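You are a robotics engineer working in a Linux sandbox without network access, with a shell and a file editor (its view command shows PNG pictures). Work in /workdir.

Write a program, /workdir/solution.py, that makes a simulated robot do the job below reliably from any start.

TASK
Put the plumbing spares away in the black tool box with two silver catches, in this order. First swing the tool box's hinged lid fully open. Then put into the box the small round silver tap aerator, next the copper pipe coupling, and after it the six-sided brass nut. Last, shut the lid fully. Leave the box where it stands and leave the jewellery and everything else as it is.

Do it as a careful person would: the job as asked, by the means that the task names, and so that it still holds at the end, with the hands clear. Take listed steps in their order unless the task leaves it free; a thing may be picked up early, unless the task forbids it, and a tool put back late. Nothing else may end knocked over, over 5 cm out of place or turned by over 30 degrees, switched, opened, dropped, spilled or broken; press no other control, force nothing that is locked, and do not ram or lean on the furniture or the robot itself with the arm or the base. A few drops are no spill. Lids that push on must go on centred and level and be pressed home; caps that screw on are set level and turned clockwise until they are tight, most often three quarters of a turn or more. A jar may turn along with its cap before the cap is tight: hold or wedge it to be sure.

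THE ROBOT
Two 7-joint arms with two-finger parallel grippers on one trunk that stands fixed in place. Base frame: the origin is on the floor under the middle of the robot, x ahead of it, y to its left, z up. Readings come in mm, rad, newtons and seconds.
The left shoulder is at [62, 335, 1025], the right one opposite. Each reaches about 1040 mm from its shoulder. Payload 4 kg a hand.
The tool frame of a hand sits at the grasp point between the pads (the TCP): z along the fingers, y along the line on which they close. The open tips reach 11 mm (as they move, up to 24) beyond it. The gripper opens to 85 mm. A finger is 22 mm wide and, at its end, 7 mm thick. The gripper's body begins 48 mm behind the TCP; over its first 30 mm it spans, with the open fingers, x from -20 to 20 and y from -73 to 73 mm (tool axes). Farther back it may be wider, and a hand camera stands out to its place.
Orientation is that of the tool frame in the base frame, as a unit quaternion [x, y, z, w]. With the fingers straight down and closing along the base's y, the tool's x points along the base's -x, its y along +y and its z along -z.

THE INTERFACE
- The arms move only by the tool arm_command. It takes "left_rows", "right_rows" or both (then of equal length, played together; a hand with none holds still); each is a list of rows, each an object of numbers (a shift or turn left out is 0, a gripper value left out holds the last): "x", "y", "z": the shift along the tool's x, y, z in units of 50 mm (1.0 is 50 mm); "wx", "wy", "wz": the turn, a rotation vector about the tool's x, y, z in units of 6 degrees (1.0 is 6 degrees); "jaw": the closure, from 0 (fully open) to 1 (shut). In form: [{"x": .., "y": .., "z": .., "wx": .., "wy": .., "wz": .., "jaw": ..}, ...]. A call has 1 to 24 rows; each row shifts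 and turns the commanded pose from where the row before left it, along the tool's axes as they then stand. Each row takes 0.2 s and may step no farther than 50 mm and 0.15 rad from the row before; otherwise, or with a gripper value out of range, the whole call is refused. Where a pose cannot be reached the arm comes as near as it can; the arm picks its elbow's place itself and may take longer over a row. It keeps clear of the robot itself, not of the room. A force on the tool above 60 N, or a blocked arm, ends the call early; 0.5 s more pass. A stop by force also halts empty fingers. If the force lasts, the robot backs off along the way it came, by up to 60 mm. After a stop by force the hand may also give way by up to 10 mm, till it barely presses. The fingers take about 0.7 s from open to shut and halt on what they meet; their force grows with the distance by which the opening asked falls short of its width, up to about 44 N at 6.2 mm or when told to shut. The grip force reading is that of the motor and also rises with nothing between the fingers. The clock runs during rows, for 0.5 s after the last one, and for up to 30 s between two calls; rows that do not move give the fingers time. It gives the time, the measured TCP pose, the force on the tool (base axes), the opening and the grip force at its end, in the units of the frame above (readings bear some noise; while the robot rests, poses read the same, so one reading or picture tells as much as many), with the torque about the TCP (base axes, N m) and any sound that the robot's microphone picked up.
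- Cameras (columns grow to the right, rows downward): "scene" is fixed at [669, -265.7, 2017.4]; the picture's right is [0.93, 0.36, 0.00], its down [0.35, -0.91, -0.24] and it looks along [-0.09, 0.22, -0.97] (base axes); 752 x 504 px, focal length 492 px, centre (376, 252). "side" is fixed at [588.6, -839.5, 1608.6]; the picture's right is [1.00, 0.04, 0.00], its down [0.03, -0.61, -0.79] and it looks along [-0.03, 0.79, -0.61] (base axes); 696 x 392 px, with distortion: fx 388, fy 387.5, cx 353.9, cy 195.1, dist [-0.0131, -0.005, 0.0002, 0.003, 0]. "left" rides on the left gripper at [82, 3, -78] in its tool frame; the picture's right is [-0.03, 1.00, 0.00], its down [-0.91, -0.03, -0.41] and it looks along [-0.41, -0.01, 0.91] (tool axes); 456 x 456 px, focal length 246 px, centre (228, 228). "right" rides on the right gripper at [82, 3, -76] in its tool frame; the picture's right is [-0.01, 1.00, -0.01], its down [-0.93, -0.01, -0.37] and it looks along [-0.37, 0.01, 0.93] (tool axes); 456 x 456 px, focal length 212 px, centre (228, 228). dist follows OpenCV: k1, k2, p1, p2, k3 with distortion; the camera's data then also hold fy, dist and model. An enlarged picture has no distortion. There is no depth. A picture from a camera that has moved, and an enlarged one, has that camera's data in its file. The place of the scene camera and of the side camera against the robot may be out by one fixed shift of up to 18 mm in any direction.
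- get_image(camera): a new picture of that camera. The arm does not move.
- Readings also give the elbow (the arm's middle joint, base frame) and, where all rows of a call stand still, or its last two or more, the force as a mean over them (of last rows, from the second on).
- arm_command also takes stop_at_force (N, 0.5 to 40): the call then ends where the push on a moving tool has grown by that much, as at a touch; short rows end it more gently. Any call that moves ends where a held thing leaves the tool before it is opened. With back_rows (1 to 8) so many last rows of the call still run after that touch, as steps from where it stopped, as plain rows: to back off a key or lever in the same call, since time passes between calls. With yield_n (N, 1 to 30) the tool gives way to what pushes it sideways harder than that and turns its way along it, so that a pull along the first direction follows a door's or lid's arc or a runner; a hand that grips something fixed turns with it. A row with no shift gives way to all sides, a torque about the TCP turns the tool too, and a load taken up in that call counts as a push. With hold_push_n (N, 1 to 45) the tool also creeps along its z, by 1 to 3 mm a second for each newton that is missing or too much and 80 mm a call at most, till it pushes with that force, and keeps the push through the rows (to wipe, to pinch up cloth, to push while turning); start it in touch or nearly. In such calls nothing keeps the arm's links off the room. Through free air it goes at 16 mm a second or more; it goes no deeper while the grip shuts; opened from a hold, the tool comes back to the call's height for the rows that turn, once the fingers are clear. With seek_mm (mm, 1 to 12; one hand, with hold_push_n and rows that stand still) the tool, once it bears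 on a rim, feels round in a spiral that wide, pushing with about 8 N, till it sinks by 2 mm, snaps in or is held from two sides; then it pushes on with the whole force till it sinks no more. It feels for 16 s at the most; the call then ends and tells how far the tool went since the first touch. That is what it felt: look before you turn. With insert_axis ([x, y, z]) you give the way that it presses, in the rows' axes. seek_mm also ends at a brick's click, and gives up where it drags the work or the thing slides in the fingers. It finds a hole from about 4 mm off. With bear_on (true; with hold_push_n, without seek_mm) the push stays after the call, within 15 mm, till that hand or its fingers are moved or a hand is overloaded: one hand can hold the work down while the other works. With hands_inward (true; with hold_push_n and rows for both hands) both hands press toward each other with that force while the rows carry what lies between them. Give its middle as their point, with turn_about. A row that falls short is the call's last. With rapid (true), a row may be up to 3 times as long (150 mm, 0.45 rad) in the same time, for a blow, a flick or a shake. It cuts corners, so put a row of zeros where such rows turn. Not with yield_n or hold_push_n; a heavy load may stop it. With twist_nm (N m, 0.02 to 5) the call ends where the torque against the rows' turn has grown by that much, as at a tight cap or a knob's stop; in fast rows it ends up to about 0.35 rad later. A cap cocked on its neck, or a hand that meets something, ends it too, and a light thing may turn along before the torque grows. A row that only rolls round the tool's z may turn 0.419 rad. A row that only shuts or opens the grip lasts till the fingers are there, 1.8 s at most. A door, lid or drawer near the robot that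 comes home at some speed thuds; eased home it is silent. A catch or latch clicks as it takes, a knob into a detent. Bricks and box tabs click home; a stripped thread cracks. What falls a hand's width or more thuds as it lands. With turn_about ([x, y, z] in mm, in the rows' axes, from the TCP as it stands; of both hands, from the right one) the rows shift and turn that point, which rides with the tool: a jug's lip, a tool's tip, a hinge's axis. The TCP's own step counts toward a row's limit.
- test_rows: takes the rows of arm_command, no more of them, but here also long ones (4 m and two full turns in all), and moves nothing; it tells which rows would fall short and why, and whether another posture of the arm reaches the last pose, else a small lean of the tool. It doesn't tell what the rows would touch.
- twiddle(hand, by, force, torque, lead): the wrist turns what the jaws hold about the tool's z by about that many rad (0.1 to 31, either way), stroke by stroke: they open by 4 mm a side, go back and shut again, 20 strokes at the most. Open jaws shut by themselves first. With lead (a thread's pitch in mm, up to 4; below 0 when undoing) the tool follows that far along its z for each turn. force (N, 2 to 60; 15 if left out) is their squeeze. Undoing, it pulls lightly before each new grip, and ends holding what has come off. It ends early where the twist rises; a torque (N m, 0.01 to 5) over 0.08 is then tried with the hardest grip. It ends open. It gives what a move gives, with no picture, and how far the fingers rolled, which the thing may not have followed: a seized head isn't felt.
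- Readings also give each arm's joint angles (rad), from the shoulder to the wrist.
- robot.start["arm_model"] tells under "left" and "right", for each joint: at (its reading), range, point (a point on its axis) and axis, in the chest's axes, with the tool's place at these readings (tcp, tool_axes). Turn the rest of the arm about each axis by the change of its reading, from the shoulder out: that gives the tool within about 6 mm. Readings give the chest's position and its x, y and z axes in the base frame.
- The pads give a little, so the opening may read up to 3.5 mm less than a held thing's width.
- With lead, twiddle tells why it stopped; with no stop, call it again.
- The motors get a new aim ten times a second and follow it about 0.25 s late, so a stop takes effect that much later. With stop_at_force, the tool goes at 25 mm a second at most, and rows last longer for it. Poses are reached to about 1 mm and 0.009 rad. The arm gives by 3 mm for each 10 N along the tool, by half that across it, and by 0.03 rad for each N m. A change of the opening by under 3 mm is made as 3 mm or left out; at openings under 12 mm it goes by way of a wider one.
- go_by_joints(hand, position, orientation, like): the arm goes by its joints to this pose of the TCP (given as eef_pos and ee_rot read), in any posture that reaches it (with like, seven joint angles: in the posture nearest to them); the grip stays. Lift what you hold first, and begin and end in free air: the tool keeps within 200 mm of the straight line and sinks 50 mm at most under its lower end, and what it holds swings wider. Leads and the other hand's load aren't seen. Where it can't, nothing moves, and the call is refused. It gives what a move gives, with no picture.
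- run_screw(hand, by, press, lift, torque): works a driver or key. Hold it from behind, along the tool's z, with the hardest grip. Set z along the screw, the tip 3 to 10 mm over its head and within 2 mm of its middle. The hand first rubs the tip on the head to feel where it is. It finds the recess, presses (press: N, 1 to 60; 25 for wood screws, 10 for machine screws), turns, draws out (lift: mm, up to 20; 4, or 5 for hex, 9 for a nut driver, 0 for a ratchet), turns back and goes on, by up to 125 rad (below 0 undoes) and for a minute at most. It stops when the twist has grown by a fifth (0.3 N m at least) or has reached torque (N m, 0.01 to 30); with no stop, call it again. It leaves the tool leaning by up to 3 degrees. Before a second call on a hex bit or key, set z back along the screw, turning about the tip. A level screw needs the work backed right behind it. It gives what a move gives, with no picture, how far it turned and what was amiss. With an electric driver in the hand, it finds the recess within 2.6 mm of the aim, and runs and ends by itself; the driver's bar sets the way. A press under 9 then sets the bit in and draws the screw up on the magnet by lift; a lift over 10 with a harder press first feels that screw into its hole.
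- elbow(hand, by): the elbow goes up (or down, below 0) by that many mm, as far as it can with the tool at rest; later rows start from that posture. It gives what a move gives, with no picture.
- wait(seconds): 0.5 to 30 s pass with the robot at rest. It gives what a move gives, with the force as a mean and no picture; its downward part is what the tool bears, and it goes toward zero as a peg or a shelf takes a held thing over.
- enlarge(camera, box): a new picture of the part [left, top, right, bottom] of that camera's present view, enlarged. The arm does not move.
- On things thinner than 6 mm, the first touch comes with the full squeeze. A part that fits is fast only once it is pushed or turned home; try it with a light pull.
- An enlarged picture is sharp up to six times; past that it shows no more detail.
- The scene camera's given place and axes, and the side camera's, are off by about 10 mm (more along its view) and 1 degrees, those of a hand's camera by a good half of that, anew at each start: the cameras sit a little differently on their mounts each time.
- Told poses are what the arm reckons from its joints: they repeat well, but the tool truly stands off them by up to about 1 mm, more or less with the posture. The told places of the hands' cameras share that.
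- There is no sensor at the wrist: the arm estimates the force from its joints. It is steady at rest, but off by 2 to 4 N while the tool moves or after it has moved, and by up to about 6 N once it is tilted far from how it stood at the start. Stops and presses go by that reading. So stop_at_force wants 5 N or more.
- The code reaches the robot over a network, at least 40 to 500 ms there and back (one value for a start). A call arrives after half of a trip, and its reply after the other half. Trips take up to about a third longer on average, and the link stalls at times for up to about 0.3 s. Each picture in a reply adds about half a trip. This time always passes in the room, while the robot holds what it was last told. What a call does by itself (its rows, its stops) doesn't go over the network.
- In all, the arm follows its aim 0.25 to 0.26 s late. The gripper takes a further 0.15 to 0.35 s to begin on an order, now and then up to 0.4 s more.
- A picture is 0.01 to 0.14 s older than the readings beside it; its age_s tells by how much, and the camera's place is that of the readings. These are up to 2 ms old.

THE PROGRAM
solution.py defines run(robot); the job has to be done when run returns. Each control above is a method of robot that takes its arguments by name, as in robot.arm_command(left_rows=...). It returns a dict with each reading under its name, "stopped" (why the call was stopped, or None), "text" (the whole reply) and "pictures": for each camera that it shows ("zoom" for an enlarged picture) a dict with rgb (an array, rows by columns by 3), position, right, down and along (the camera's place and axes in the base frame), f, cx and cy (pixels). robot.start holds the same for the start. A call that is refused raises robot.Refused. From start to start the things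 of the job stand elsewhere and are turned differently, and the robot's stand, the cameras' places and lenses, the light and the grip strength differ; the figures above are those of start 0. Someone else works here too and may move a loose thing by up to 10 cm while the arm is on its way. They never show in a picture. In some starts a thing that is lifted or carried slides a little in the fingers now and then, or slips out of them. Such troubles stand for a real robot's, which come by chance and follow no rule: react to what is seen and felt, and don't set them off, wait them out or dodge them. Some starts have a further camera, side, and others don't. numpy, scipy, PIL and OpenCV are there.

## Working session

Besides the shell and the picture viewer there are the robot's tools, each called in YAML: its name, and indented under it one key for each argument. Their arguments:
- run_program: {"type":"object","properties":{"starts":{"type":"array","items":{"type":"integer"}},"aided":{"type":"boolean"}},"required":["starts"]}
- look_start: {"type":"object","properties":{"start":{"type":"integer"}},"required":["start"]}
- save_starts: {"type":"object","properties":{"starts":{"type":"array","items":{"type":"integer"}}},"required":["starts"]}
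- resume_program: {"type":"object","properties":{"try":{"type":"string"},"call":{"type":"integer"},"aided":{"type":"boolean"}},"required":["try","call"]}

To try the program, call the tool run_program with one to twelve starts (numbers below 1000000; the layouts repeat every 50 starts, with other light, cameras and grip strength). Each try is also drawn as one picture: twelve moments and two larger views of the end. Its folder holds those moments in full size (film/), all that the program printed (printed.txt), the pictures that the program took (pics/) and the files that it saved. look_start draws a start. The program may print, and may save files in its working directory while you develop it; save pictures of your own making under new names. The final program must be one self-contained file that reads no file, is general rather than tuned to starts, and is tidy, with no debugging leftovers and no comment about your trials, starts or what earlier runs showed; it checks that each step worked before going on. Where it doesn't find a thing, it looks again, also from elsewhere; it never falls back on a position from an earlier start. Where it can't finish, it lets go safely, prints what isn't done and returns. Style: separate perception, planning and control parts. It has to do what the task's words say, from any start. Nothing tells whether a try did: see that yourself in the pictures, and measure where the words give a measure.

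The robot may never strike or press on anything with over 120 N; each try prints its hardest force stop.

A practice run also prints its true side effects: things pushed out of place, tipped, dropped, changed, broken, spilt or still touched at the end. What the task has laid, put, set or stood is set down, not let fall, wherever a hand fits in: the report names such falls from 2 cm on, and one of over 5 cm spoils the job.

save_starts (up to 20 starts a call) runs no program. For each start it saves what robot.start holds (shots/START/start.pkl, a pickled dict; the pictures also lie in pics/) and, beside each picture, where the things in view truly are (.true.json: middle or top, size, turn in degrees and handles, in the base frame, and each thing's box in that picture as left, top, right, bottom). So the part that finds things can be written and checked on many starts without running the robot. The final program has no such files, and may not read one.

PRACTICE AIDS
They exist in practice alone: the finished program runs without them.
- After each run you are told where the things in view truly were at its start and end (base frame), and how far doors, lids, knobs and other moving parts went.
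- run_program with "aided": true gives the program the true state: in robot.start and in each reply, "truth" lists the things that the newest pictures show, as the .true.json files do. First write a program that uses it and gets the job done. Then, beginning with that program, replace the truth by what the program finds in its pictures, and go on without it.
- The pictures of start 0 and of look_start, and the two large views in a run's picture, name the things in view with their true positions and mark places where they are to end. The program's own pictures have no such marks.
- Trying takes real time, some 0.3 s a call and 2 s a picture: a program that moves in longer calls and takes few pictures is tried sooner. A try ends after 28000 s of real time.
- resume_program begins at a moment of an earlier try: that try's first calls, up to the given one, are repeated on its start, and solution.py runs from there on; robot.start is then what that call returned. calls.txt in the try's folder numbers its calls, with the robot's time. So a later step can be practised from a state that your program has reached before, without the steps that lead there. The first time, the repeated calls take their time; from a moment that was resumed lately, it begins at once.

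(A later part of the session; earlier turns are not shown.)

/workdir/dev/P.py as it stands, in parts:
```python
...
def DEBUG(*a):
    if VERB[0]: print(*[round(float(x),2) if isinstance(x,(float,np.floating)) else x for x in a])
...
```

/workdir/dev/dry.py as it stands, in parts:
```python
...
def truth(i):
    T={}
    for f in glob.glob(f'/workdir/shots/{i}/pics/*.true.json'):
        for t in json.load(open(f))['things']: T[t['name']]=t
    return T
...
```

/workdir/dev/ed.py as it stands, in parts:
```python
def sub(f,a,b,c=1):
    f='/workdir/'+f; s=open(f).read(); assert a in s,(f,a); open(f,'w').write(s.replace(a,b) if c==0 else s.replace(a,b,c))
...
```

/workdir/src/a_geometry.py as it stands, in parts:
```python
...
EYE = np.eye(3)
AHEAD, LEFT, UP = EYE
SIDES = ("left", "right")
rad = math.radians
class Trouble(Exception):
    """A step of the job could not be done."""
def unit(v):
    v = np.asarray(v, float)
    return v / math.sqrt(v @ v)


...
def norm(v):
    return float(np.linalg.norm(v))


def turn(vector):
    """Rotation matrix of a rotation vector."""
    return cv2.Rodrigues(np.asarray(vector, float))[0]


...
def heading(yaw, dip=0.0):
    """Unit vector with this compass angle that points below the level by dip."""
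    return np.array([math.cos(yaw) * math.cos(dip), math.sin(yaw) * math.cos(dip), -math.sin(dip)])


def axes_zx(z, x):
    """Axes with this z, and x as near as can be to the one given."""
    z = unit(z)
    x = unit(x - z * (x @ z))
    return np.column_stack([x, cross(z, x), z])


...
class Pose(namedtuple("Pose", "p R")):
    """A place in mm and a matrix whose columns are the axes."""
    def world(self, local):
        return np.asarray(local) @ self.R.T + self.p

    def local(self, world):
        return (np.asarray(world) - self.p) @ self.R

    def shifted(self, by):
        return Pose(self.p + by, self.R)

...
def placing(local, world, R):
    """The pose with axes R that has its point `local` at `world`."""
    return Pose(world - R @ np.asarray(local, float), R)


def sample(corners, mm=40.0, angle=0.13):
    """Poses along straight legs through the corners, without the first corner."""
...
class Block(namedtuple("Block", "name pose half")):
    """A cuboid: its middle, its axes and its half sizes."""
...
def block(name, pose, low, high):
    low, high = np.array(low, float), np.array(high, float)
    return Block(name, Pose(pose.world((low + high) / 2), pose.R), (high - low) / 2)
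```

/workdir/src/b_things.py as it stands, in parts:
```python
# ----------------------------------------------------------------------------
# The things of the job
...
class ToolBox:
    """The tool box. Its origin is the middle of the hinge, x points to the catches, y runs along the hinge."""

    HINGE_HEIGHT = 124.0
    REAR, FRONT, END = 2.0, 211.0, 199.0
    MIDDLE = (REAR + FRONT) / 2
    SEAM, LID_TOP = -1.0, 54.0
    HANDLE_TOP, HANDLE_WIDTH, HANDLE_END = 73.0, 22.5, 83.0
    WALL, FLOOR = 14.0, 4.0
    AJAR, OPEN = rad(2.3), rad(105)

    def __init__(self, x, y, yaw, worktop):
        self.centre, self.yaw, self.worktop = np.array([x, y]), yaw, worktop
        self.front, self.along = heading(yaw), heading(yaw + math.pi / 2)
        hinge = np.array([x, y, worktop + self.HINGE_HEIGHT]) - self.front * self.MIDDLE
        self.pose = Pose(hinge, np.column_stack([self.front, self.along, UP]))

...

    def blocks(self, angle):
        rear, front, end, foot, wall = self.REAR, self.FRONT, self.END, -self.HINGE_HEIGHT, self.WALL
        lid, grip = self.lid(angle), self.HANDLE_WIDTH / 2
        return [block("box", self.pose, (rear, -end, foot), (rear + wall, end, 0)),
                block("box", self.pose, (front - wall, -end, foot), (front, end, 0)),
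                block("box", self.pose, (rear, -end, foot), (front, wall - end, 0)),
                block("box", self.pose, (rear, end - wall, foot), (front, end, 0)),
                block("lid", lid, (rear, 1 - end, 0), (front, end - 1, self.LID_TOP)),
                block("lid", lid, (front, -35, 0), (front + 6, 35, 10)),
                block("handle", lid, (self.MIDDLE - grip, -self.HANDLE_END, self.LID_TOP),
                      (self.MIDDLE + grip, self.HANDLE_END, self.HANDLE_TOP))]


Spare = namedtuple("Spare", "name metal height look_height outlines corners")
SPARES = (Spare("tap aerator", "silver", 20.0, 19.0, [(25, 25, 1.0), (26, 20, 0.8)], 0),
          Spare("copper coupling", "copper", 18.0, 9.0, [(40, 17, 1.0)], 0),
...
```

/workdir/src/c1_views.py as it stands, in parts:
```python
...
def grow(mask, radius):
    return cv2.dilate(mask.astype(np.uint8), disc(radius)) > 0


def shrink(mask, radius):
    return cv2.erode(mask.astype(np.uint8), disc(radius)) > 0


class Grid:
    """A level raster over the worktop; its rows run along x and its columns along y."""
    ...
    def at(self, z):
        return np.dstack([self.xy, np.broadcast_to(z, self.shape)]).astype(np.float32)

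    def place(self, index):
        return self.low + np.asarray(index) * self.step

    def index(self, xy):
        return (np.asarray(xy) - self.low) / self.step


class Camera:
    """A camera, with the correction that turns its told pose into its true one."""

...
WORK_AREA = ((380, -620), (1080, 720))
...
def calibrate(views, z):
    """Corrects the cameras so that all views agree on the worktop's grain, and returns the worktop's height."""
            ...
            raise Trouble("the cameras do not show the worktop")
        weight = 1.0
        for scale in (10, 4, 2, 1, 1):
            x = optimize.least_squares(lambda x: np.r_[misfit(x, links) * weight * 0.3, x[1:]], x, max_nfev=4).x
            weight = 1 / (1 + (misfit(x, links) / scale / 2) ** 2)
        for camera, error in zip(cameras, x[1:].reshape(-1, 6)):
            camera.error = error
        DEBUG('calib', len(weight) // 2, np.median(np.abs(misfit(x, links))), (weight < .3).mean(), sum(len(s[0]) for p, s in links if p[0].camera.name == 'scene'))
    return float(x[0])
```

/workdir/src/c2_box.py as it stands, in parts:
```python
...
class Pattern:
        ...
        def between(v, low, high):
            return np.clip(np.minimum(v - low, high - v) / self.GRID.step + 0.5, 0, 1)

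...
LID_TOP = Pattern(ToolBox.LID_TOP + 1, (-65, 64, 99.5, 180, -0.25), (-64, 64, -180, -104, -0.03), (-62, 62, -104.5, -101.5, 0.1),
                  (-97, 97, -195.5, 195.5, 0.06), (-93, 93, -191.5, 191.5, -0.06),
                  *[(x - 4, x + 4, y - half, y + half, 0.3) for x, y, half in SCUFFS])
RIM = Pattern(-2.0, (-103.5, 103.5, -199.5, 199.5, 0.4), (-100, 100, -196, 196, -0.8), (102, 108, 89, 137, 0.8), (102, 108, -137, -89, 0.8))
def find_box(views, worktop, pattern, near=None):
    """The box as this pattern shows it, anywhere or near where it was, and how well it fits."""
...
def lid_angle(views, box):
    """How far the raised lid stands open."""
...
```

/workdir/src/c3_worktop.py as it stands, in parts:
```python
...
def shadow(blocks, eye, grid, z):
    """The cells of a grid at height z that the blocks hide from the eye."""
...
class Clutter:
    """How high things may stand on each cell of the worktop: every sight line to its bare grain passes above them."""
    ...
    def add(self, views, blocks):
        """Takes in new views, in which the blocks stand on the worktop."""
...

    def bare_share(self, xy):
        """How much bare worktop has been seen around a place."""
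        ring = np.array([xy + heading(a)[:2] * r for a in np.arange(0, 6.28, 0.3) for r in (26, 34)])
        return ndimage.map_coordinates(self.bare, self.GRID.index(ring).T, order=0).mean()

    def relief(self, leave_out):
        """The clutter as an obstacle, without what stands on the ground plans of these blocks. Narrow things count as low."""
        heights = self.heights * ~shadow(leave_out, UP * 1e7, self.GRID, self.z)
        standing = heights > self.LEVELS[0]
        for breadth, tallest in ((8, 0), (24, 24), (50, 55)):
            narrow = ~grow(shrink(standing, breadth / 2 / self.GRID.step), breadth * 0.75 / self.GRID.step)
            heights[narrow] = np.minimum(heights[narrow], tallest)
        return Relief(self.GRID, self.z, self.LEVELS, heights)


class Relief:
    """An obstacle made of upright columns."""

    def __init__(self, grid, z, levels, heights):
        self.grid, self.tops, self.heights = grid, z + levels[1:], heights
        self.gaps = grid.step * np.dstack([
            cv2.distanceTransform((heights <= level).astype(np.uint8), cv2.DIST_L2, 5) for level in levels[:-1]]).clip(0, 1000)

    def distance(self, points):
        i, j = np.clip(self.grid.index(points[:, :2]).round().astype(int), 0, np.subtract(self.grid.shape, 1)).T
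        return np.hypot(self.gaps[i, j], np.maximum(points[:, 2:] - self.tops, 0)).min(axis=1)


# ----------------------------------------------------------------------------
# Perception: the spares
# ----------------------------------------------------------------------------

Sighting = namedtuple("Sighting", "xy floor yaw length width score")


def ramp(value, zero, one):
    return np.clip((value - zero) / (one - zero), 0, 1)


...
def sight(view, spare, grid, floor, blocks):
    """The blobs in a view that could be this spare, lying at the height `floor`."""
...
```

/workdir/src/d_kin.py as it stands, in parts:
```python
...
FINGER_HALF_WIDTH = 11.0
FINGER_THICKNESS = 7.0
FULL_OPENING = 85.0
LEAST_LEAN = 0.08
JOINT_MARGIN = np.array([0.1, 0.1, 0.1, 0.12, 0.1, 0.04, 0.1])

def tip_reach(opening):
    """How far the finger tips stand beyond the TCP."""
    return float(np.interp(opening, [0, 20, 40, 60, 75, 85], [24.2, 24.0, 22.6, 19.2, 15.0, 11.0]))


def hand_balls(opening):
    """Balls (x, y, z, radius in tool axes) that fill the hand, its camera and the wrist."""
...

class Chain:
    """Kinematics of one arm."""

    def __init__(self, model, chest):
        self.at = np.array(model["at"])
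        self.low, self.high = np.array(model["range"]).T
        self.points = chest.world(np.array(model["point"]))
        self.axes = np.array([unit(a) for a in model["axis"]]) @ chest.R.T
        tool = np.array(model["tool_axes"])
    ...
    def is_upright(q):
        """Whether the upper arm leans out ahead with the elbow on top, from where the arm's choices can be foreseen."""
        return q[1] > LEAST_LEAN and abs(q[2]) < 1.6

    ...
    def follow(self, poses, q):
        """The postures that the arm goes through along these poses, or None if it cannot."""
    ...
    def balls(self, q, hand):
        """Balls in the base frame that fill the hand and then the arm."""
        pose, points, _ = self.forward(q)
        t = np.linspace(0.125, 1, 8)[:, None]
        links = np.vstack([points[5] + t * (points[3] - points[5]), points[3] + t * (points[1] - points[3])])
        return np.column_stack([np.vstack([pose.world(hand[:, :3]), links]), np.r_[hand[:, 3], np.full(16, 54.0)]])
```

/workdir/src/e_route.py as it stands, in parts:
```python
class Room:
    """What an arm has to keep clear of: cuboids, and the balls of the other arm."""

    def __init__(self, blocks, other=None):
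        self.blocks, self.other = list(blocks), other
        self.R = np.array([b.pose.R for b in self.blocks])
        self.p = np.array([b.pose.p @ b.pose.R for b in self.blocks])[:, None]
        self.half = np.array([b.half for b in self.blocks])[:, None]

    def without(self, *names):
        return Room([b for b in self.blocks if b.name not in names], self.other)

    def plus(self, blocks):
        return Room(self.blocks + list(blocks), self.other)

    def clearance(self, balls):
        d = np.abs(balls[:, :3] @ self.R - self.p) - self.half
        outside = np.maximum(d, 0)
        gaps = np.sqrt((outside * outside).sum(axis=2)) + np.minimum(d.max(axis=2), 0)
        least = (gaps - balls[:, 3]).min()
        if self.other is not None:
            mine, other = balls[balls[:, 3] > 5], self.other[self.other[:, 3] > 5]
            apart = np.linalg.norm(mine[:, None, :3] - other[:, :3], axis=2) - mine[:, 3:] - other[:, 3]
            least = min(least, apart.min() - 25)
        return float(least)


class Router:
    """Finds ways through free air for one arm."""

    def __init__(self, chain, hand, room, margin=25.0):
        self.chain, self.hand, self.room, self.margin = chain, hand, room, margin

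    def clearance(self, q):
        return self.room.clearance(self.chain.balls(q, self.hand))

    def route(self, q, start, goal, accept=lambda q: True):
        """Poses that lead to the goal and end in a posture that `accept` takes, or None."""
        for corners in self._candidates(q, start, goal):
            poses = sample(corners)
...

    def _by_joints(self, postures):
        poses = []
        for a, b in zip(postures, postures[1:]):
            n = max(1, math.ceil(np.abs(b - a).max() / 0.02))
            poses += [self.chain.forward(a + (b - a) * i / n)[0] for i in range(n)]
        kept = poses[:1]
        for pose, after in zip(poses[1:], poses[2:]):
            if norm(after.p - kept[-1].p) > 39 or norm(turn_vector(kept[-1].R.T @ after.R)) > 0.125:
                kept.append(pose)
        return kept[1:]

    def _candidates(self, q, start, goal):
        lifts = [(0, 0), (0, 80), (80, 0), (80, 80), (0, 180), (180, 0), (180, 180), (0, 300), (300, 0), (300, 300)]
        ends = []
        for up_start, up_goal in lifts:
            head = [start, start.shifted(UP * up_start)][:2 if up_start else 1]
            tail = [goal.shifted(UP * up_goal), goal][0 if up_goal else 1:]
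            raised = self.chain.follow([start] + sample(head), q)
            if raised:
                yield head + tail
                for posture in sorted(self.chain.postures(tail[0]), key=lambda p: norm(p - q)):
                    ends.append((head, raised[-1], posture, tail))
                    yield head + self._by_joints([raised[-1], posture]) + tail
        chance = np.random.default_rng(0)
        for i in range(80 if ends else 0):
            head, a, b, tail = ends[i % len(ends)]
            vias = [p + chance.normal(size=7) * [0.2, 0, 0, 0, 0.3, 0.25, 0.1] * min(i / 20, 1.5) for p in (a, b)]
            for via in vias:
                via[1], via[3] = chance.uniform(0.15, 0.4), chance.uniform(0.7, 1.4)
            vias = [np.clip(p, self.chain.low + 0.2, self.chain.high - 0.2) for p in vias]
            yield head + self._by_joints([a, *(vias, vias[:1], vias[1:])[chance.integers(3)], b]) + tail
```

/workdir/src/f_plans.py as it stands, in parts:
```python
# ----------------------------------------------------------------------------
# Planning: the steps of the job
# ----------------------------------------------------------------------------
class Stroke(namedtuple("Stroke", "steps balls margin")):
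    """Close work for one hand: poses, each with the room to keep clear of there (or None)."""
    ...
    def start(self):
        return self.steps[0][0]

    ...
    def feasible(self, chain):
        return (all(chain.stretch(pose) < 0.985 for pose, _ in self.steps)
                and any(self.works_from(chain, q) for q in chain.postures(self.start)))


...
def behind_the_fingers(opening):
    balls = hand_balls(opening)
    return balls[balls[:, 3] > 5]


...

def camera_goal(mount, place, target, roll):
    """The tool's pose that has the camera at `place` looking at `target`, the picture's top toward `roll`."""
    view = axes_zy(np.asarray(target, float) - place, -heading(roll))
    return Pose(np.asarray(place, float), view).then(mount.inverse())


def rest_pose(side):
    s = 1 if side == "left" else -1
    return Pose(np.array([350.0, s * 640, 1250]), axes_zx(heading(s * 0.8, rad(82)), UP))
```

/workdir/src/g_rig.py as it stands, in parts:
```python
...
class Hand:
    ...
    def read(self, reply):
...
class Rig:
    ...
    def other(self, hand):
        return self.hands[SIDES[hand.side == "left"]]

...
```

View /workdir/view/s.png

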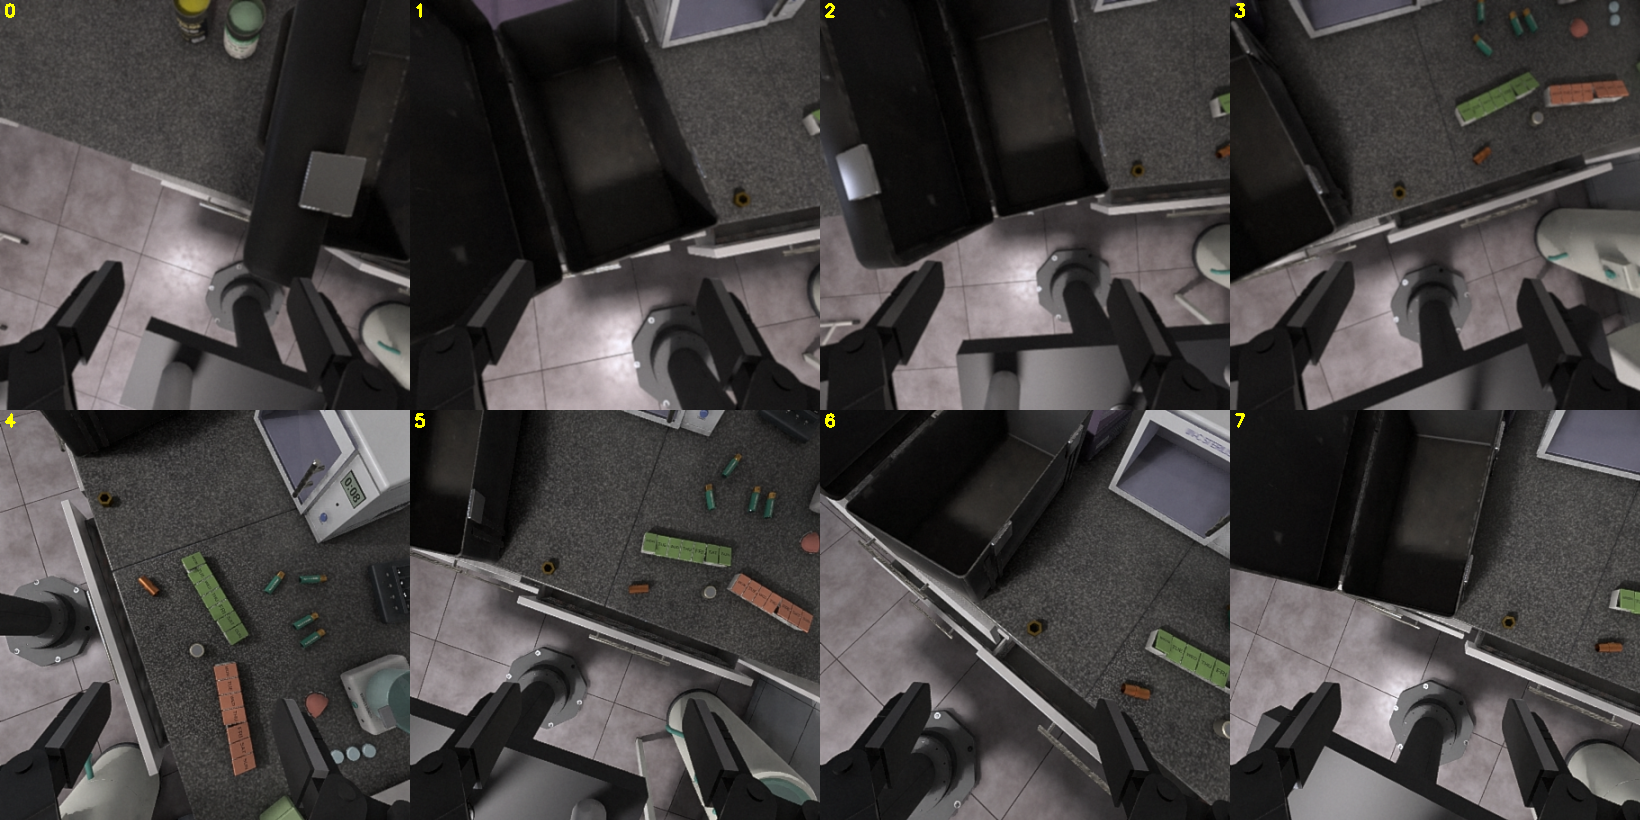

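View /workdir/start0/pics/000_scene.png

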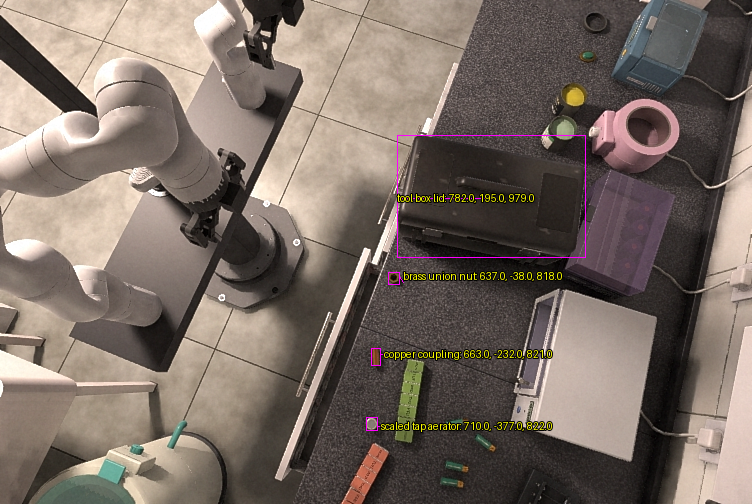

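```bash
cd /workdir/dev && cat > /tmp/v.py <<'E'
import sys; sys.path.insert(0,'/workdir/dev')
from dry import truth
import collections,numpy as np
C=collections.Counter(); now=[]; S=collections.defaultdict(set)
for i in range(30):
    T=truth(i); C.update(k for k in T if 'day lid' not in k); now.append(T['tool box lid']['now'])
    for k in ('scaled tap aerator','copper coupling','brass union nut'):
        if k in T: S[k].add(tuple(np.round(T[k]['size']).astype(int).tolist()))
print(C,now,dict(S))
E
python /tmp/v.py; head -c 900 ../runs/035_start50/calls.txt; tail -2 ../runs/035_start50/calls.txt | cut -c1-200; ls ../runs/035_start50 ../runs/035_start50/pics | head -30 | tr '\n' ' '
```

```text
Counter({'tool box lid': 30, 'scaled tap aerator': 30, 'copper coupling': 30, 'brass union nut': 30, 'weekly pill box': 2}) [-0.0, -0.0, -0.0, -0.0, -0.0, -0.0, -0.0, -0.0, -0.0, -0.0, -0.0, -0.0, -0.0, -0.0, -0.0, -0.0, -0.0, -0.0, -0.0, -0.0, -0.0, -0.0, -0.0, -0.0, -0.0, -0.0, -0.0, -0.0, -0.0, -0.0] {'scaled tap aerator': {(26, 25, 20)}, 'copper coupling': {(40, 18, 18)}, 'brass union nut': {(28, 24, 13)}}
1 5.4 s arm_command
2 7.8 s arm_command
3 13.2 s arm_command
4 16.5 s arm_command
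5 16.6 s get_image
6 17.7 s elbow
7 21.6 s arm_command
8 22.7 s wait
9 22.7 s get_image
10 25.7 s arm_command
11 26.8 s wait
12 26.9 s get_image
13 28.9 s arm_command
14 29.9 s wait
15 30.0 s get_image
16 31.6 s arm_command
17 32.6 s wait
18 32.7 s get_image
19 35.0 s arm_command
20 36.1 s wait
21 36.1 s get_image
22 42.3 s arm_command
23 43.8 s arm_command
24 44.7 s elbow
25 48.0 s arm_command
26 49.0 s wait
27 49.1 s get_image
28 52.9 s arm_command
29 53.9 s wait
30 54.0 s get_image
31 56.4 s arm_command
32 57.5 s wait
33 57.5 s get_image
34 59.2 s elbow
35 61.0 s arm_command
36 62.0 s wait
37 62.2 s get_image
38 64.1 s arm_command
39 65.1 s wait
40 65.2 s get_image
41 71.3 s arm_command
42 72.7 s arm_command
43 74.9 s arm_command
44 75.8 s elbow
45 80.1 s arm_command
46 81.0 s elbow
47 87.3 s arm_command126 247.3 s elbow
127 251.4 s arm_command
../runs/035_start50: calls.txt film film.png open.pkl pics printed.txt shut.pkl solution.py  ../runs/035_start50/pics: 000_left.json 000_left.png 000_right.json 000_right.png 000_scene.json 000_scene.png 000_side.json 000_side.png 007_scene.json 007_scene.png 012_left.json 012_left.png 016_left.json 016_left.png 019_left.json 019_left.png 023_left.json 023_left.png 026_left.json 
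```

```bash
cd /workdir/dev && cp -r ../src ../src_bak1 && cat > /tmp/e.py <<'E'
import sys; sys.path.insert(0,'/workdir/dev')
from ed import *
between('src/c1_views.py',"        DEBUG(","    return float(x[0])","")
sub('src/b_things.py','WALL, FLOOR = 14.0, 4.0','WALL, FLOOR = 8.0, 4.0')
sub('src/b_things.py','''    def blocks(self, angle):''','''    def ground_plan(self, margin=0.0):
        return block("box", self.pose, (self.REAR - margin, -self.END - margin, -self.HINGE_HEIGHT), (self.FRONT + margin, self.END + margin, 0))

    def covers(self, xy, margin=0.0):
        return self.ground_plan(margin).distance([*xy, self.worktop + 60]) < 0

    def shift_from(self, other):
        """How far a corner of this box lies from the same corner of the other, at the most."""
        return norm(self.centre - other.centre) + self.END * norm(self.front - other.front)

    def blocks(self, angle):''')
sub('src/b_things.py','''                block("lid", lid, (rear, 1 - end, 0)''','''                block("box", self.pose, (front, 88, -55), (front + 7, 138, -4)),
                block("box", self.pose, (front, -138, -55), (front + 7, -88, -4)),
                block("lid", lid, (rear, 1 - end, 0)''')
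between('src/b_things.py','SPARES = (',None,'''SPARES = (Spare("tap aerator", "silver", 20.0, 19.0, ((25, 25, 1.0), (26, 20, 0.8)), 0),
          Spare("copper coupling", "copper", 18.0, 9.0, ((40, 17, 1.0),), 0),
          Spare("brass nut", "brass", 13.0, 11.0, ((28, 26, 1.0), (28, 14, 0.4)), 6))


''')
# clutter
between('src/c3_worktop.py','    def bare_share(','# ------','''    def bare_share(self, xy):
        """How much bare worktop has been seen around a place."""
        ring = np.array([xy + heading(a)[:2] * r for a in np.arange(0, 6.28, 0.3) for r in (26, 34)])
        return self.bare[self.GRID.cells(ring)].mean()

    def leave_out(self, blocks):
        """Forgets what stands on the ground plans of these blocks, which are known by themselves."""
        self.heights[shadow(blocks, UP * 1e7, self.GRID, self.z)] = 0

    def relief(self):
        """The clutter as an obstacle. Narrow things count as low."""
        heights = self.heights.copy()
        standing = heights > self.LEVELS[0]
        for breadth, tallest in ((8, 0), (24, 24), (50, 55)):
            narrow = ~grow(shrink(standing, breadth / 2 / self.GRID.step), breadth * 0.75 / self.GRID.step)
            heights[narrow] = np.minimum(heights[narrow], tallest)
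        return Relief(self.GRID, self.z, self.LEVELS, heights)


class Relief:
    """An obstacle made of upright columns."""

    def __init__(self, grid, z, levels, heights):
        def depth(mask):
            return cv2.distanceTransform(mask.astype(np.uint8), cv2.DIST_L2, 5).clip(0, 1000) * grid.step

        self.grid, self.tops, self.heights = grid, z + levels[1:], heights
        self.gaps = np.dstack([depth(heights <= level) - depth(heights > level) for level in levels[:-1]])

    def distance(self, points):
        beside, above = self.gaps[self.grid.cells(points[:, :2])], points[:, 2:] - self.tops
        return np.where(np.minimum(beside, above) > 0, np.hypot(beside, above), np.maximum(beside, above)).min(axis=1)


''')
sub('src/c1_views.py','''        return (np.asarray(xy) - self.low) / self.step
''','''        return (np.asarray(xy) - self.low) / self.step

    def cells(self, places):
        return tuple(np.clip(self.index(places).round().astype(int), 0, np.subtract(self.shape, 1)).T)
''')
# room
between('src/e_route.py','class Room:','class Router:','''class Room:
    """What an arm has to keep clear of: cuboids, the balls of the other arm, and the clutter.

    The clutter is drawn too large where it is hard to see, so close work may reach into it by `give`."""

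    def __init__(self, blocks, clutter=None, give=0.0, other=None):
        self.blocks, self.clutter, self.give, self.other = list(blocks), clutter, give, other
        self.R = np.array([b.pose.R for b in self.blocks])
        self.p = np.array([b.pose.p @ b.pose.R for b in self.blocks])[:, None]
        self.half = np.array([b.half for b in self.blocks])[:, None]

    def without(self, *names):
        return Room([b for b in self.blocks if b.name not in names], self.clutter, self.give, self.other)

    def plus(self, blocks):
        return Room(self.blocks + list(blocks), self.clutter, self.give, self.other)

    def giving(self, give):
        return Room(self.blocks, self.clutter, give, self.other)

    def beside(self, other):
        return Room(self.blocks, self.clutter, self.give, other[other[:, 3] > 5])

    def gaps(self, balls):
        """How far the balls are from what is known exactly, and from the clutter."""
        d = np.abs(balls[:, :3] @ self.R - self.p) - self.half
        outside = np.maximum(d, 0)
        exact = (np.sqrt((outside * outside).sum(axis=2)) + np.minimum(d.max(axis=2), 0) - balls[:, 3]).min()
        if self.other is not None:
            mine = balls[balls[:, 3] > 5]
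            apart = np.linalg.norm(mine[:, None, :3] - self.other[:, :3], axis=2) - mine[:, 3:] - self.other[:, 3]
            exact = min(exact, apart.min() - 25)
        return np.array([exact, 1000.0 if self.clutter is None else (self.clutter.distance(balls[:, :3]) - balls[:, 3]).min()])

    def clearance(self, balls):
        return float((self.gaps(balls) + [0, self.give]).min())


''')
between('src/e_route.py','    def clearance(self, q):','    def _by_joints','''    def gaps(self, q):
        return self.room.gaps(self.chain.balls(q, self.hand)) + [0, self.room.give]

    def route(self, q, start, goal, accept=lambda q: True):
        """Poses that lead to the goal and end in a posture that `accept` takes, or None."""
        for corners in self._candidates(q, start, goal):
            poses = sample(corners)
            postures = self.chain.follow(poses, q)
            if postures and self.chain.is_upright(postures[-1]) and self._is_free([q] + postures) and accept(postures[-1]):
                return poses
        return None

    def _is_free(self, postures):
        first, last = self.gaps(postures[0]), self.gaps(postures[-1])
        for i, (a, b) in enumerate(zip(postures, postures[1:])):
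            wanted = np.minimum(self.margin, np.minimum(first + 2 * i, last + 2 * (len(postures) - 2 - i)) - [1, 8])
            if (self.gaps(b) < wanted).any() or (self.gaps((a + b) / 2) < wanted).any():
                return False
        return last[0] > 0

''')
between('src/e_route.py','        lifts = [(0, 0)','            raised = self.chain','''        rise = (goal.p - start.p) @ UP
        lifts = [(0, 0), (max(rise, 0), max(-rise, 0)), (0, 80), (80, 0), (80, 80), (0, 180), (180, 0), (180, 80), (80, 180), (180, 180),
                 (0, 300), (300, 0), (300, 300)]
        ends = []
        for back, (up_start, up_goal) in itertools.product((0, 90), lifts):
            head, tail = way_out(start, back, up_start), way_out(goal, back, up_goal)[::-1]
''')
sub('src/e_route.py','''class Router:''','''def way_out(pose, back, up):
    """The corners of a way that draws the hand back along its fingers and then lifts it."""
    drawn = pose.shifted(-pose.R[:, 2] * back)
    return [pose] + [drawn] * bool(back and up) + [drawn.shifted(UP * up)] * bool(up)


class Router:''')
sub('src/d_kin.py','''class Chain:''','''def placed(balls, pose):
    return np.column_stack([pose.world(balls[:, :3]), balls[:, 3]])


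class Chain:''')
sub('src/d_kin.py','''        return np.column_stack([np.vstack([pose.world(hand[:, :3]), links]), np.r_[hand[:, 3], np.full(16, 54.0)]])''','''        return np.vstack([placed(hand, pose), np.column_stack([links, np.full(16, 54.0)])])''')
sub('src/d_kin.py','FULL_OPENING = 85.0\n','FULL_OPENING = 85.0\nCAMERA_PLACE = (82.0, 3.0, -77.0)\n')
sub('src/f_plans.py','''                and any(self.works_from''','''                and all(room is None or room.clearance(placed(self.balls, pose)) >= self.margin for pose, room in self.steps)
                and any(self.works_from''')
between('src/f_plans.py','def camera_goal','def rest_pose','')
E
python /tmp/e.py
cat > ../src/c4_scene.py <<'E'
# ----------------------------------------------------------------------------
# Perception: the scene as a whole
# ----------------------------------------------------------------------------

BASE = Pose(np.zeros(3), EYE)
COUNTER_HEIGHT = 810.0
TRUNK = block("trunk", BASE, (-40, -40, 0), (40, 40, 2000))
OUT_OF_BOUNDS = block("bounds", BASE, (540, -2000, 0), (1500, WORK_AREA[0][1], 1240))


def spare_block(spare, sighting, margin=0.0):
    half = np.array([sighting.length / 2 + margin, sighting.width / 2 + margin, spare.height / 2])
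    return Block(spare.name, Pose(np.array([*sighting.xy, sighting.floor + half[2]]), turn(UP * sighting.yaw)), half)


class Scene:
    """What is known so far of the worktop and of the things on it."""

    def __init__(self):
        self.cameras = {name: Camera(name) for name in ("scene", *SIDES)}
        self.worktop, self.clutter, self.relief = COUNTER_HEIGHT, None, None
        self.box, self.lid = None, 0.0
        self.spares = {}

    def surroundings(self):
        """The room without the tool box. Until the clutter is known, all the air that it might fill is kept out of."""
        top = self.worktop + (0 if self.relief else Clutter.LEVELS[-1] + 25)
        known = [spare_block(spare, sighting) for spare, sighting in self.spares.items()]
        return Room([block("worktop", BASE, (WORK_AREA[0][0], -2000, 0), (1500, 2000, top)), TRUNK, OUT_OF_BOUNDS, *known], self.relief)

    def room(self):
        return self.surroundings().plus(self.box.blocks(self.lid) if self.box else [])

    def establish(self, views):
        """Works out the cameras, the worktop, the box and the clutter from views of the whole worktop."""
        self.worktop = calibrate(views, self.worktop)
        self.box, self.lid = observe_box(views, self.worktop)
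        if self.box is None:
            raise Trouble("the tool box is not in sight")
        self.clutter = Clutter(self.worktop)
        self.take_in(views)

    def take_in(self, views):
        """Carves the clutter with these views, and leaves the things of the job out of it."""
        if views:
            self.clutter.add(views, self.box.blocks(self.lid))
        self.clutter.leave_out([self.box.ground_plan(8), *(spare_block(*item, margin=10) for item in self.spares.items())])
        self.relief = self.clutter.relief()

    def note(self, spare, sighting):
        self.spares[spare] = sighting
        self.take_in([])

    def is_in_box(self, spare):
        return spare in self.spares and self.box.covers(self.spares[spare].xy)

    def sightings(self, spare, view, near=None, reach=60.0):
        """Where the view may show the spare, on the worktop or in the open box."""
        grid = Grid(*WORK_AREA, 1.5) if near is None else Grid(near - reach, near + reach, 0.75)
        found = []
        for s in sight(view, spare, grid, self.worktop, self.box.blocks(self.lid)):
            if self.box.covers(s.xy):
                found.append(s._replace(floor=self.worktop + self.box.FLOOR))
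            else:
                found.append(s._replace(score=s.score * ramp(self.clutter.bare_share(s.xy), -0.1, 0.4)))
        return found


E
cat >> ../src/c2_box.py <<'E'
def observe_box(views, worktop, near=None):
    """The box and the angle of its lid, which is 0 for a lid that is down; the box is None if the views don't show it."""
    down, down_fit = find_box(views, worktop, LID_TOP, near)
    up, up_fit = find_box(views, worktop, RIM, near)
    if max(down_fit, up_fit) < 0.3:
        return None, 0.0
    return (up, lid_angle(views, up)) if up_fit > down_fit else (down, 0.0)


E
cat > ../src/f2_carry.py <<'E'
# ----------------------------------------------------------------------------
# Planning: taking and putting the spares
# ----------------------------------------------------------------------------

STAND_OFF = 75.0
TIP_GAP = 2.5
TILTS = (0, 12, -12, 24, 36, 48, 60)
CLUTTER_GIVE = (0.0, 20.0, 50.0)


class Grip(namedtuple("Grip", "pose bearing tilt centre lift width opening")):
    """A hand around a spare, whose centre lies `lift` above what it rests on."""

    @property
    def stand_off(self):
        return self.pose.shifted(-self.pose.R[:, 2] * STAND_OFF)

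    @property
    def load(self):
        """A ball around the spare, in the tool's axes."""
        return np.array([*self.pose.local(self.centre), 20.0])

    def moved_to(self, xy):
        shift = np.array([*(xy - self.centre[:2]), 0])
        return self._replace(pose=self.pose.shifted(shift), centre=self.centre + shift)


def leaning(bearing, tilt):
    """Tool axes that close level, with the fingers tilted from the plumb line toward the bearing."""
    return axes_zx(heading(bearing, math.pi / 2 - tilt), heading(bearing, -tilt))


def bearing_from(chain, place):
    return math.atan2(place[1] - chain.shoulder[1], place[0] - chain.shoulder[0])


def angle_between(a, b, period=2 * math.pi):
    return abs((a - b + period / 2) % period - period / 2)


def ways_to_hold(spare, sighting):
    """The bearings of the hand that suit the spare, each with the width between the fingers and a cost."""
    if sighting.width > 0.72 * sighting.length:
        steps = np.radians(np.arange(0, 360, 15))
        return [(sighting.yaw + a, sighting.length, 8 * angle_between(a, 0, 2 * math.pi / spare.corners) if spare.corners else 0.0) for a in steps]
    return [(sighting.yaw + rad(quarter * 90 + skew), (sighting.width, sighting.length)[quarter % 2] + abs(skew) / 3, 8 * (quarter % 2) + abs(skew) / 3)
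            for quarter in range(4) for skew in (0, 12, -12)]


def grips(spare, sighting):
    """All grips on the spare, each with a cost."""
    lift = spare.height / 2
    centre = np.array([*sighting.xy, sighting.floor + lift])
    for (bearing, width, cost), tilt, play in itertools.product(ways_to_hold(spare, sighting), TILTS, (20, 11)):
        side = 1 if tilt >= 0 else -1
        low_edge = (-side * FINGER_HALF_WIDTH, 0, tip_reach(width))
        below = centre + UP * (TIP_GAP - lift) - heading(bearing) * side * FINGER_HALF_WIDTH * (1 - abs(tilt) / 45)
        pose = placing(low_edge, below, leaning(bearing, rad(tilt)))
        yield Grip(pose, bearing, tilt, centre, lift, width, width + play), cost + (tilt / 20) ** 2 + 0.7 * (20 - play)


def take_strokes(chain, room, spare, sighting):
    """Ways for one arm to take the spare as (cost, stroke, grip), the best first."""
    room = room.without(spare.name)
    beside = room.without("worktop")
    choices = []
    for grip, cost in grips(spare, sighting):
        twist, stretch = angle_between(grip.bearing, bearing_from(chain, grip.centre)), chain.stretch(grip.pose)
        if twist < rad(135) and stretch < 0.98:
            balls = placed(hand_balls(grip.opening), grip.pose)
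            fingers, body = beside.gaps(balls[balls[:, 3] < 5]), room.gaps(balls[balls[:, 3] > 5])
            if fingers[0] > 1:
                cost += 2 * twist + 60 * max(stretch - 0.93, 0) + 2 * max(10 - fingers.min(), 0) + 0.4 * np.maximum([15, 35] - body, 0).sum()
                choices.append((cost, grip))
    for cost, grip in sorted(choices, key=lambda c: c[0]):
        steps = [(pose, room) for pose in [grip.stand_off, *sample([grip.stand_off, grip.pose])]]
        stroke = Stroke(steps, behind_the_fingers(grip.opening), 3.0)
        if stroke.feasible(chain):
            yield cost, stroke, grip


def put_strokes(chain, room, grip, spots, height):
    """Ways to lower the held spare from this height onto one of the spots; gives the tool's last pose."""
    balls = behind_the_fingers(grip.opening)
    choices = itertools.product(enumerate(spots), range(-100, 101, 20), TILTS)
    for (_, spot), twist, tilt in sorted(choices, key=lambda c: c[0][0] + abs(c[1]) / 15 + abs(c[2] - grip.tilt)):
        pose = placing(grip.load[:3], spot + UP * grip.lift, leaning(bearing_from(chain, spot) + rad(twist), rad(tilt)))
        stroke = Stroke([(pose.shifted(UP * up), room) for up in (height, height / 2, 0)], balls, 10.0)
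        if chain.stretch(pose) < 0.96 and stroke.feasible(chain):
            yield stroke, pose


def spots_in_box(box, taken):
    """Free places on the floor of the box, those near its middle first."""
    offsets = sorted(itertools.product((0, -30, 30), range(-140, 141, 35)), key=lambda o: abs(o[0]) * 2 + abs(o[1]))
    spots = [box.pose.world([box.MIDDLE + x, y, box.FLOOR - box.HINGE_HEIGHT]) for x, y in offsets]
    return [spot for spot in spots if all(norm(spot[:2] - xy) > 62 for xy in taken)]


def spots_on_worktop(scene, near):
    """Places with bare worktop all round, also when the lid stands open; the nearest first."""
    clutter, stride = scene.clutter, np.s_[::15, ::15]
    spots = clutter.GRID.at(scene.worktop)[stride][shrink(grow(clutter.bare, 2), 25)[stride]].astype(float)
    blocks = scene.box.blocks(scene.box.OPEN) + [spare_block(*item) for item in scene.spares.items()]
    free = [spot for spot in spots if min(b.distance(spot + UP * up) for b in blocks for up in (0, 150, 300)) > 85]
    return sorted(free, key=lambda spot: norm(spot[:2] - near))


# ----------------------------------------------------------------------------
# Planning: where to look from
# ----------------------------------------------------------------------------

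SURVEY = {"left": [((660, 560, 1200), (800, 230)), ((610, 430, 1300), (820, 460)), ((600, 210, 1330), (820, 170)), ((610, -50, 1290), (790, -200))],
          "right": [((590, -400, 1270), (800, -400)), ((700, -380, 1240), (830, -60)), ((620, -170, 1300), (830, -100)), ((600, 60, 1310), (800, 200))]}


def survey_poses(side, shift=(0, 0, 0)):
    """Poses from which one hand's camera takes in its half of the worktop."""
    return [placing(CAMERA_PLACE, np.add(eye, shift), axes_zx(np.subtract([*target, COUNTER_HEIGHT], eye), UP)) for eye, target in SURVEY[side]]


def look_strokes(chain, room, target, reach, avoid=()):
    """Poses that show the ground within `reach` of the target, from no place to avoid; those that show most come first."""
    patch = Grid(target[:2] - reach, target[:2] + reach + 1, reach / 6)
    screens = [b for b in room.blocks if b.name in ("box", "lid")]
    choices = []
    for twist, tilt, distance in itertools.product(range(-90, 91, 30), (15, 30, 0, 45, -15), (240, 320, 420)):
        bearing = bearing_from(chain, target) + rad(twist)
        eye = target - leaning(bearing, rad(tilt))[:, 2] * (distance + reach / 2)
        if all(unit(eye - target) @ unit(other - target) < math.cos(0.3) for other in avoid):
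            cost = 300 * shadow(screens, eye, patch, target[2]).mean() + abs(twist) / 5 + abs(tilt - 15) / 2 + distance / 10
            choices += [(cost + lean / 2, placing(CAMERA_PLACE, eye, leaning(bearing, rad(tilt + lean)))) for lean in (12, 30)]
    for _, pose in sorted(choices, key=lambda c: c[0]):
        stroke = Stroke([(pose, room)], hand_balls(FULL_OPENING), 20.0)
        if stroke.feasible(chain):
            yield stroke, pose


E
sed -i 's/# Planning: the steps of the job/# Planning: work on the lid/' ../src/f_plans.py; python - <<'E'
import re
s=open('/workdir/src/f_plans.py').read(); i=s.index('def rest_pose'); open('/workdir/src/f1_lid.py','w').write(s[:i]); open('/workdir/src/f2_carry.py','a').write(s[i:])
E
rm ../src/f_plans.py; ls ../src
```

```text
a_geometry.py
b_things.py
c1_views.py
c2_box.py
c3_worktop.py
c4_scene.py
d_kin.py
e_route.py
f1_lid.py
f2_carry.py
g_rig.py
h_job.py
```

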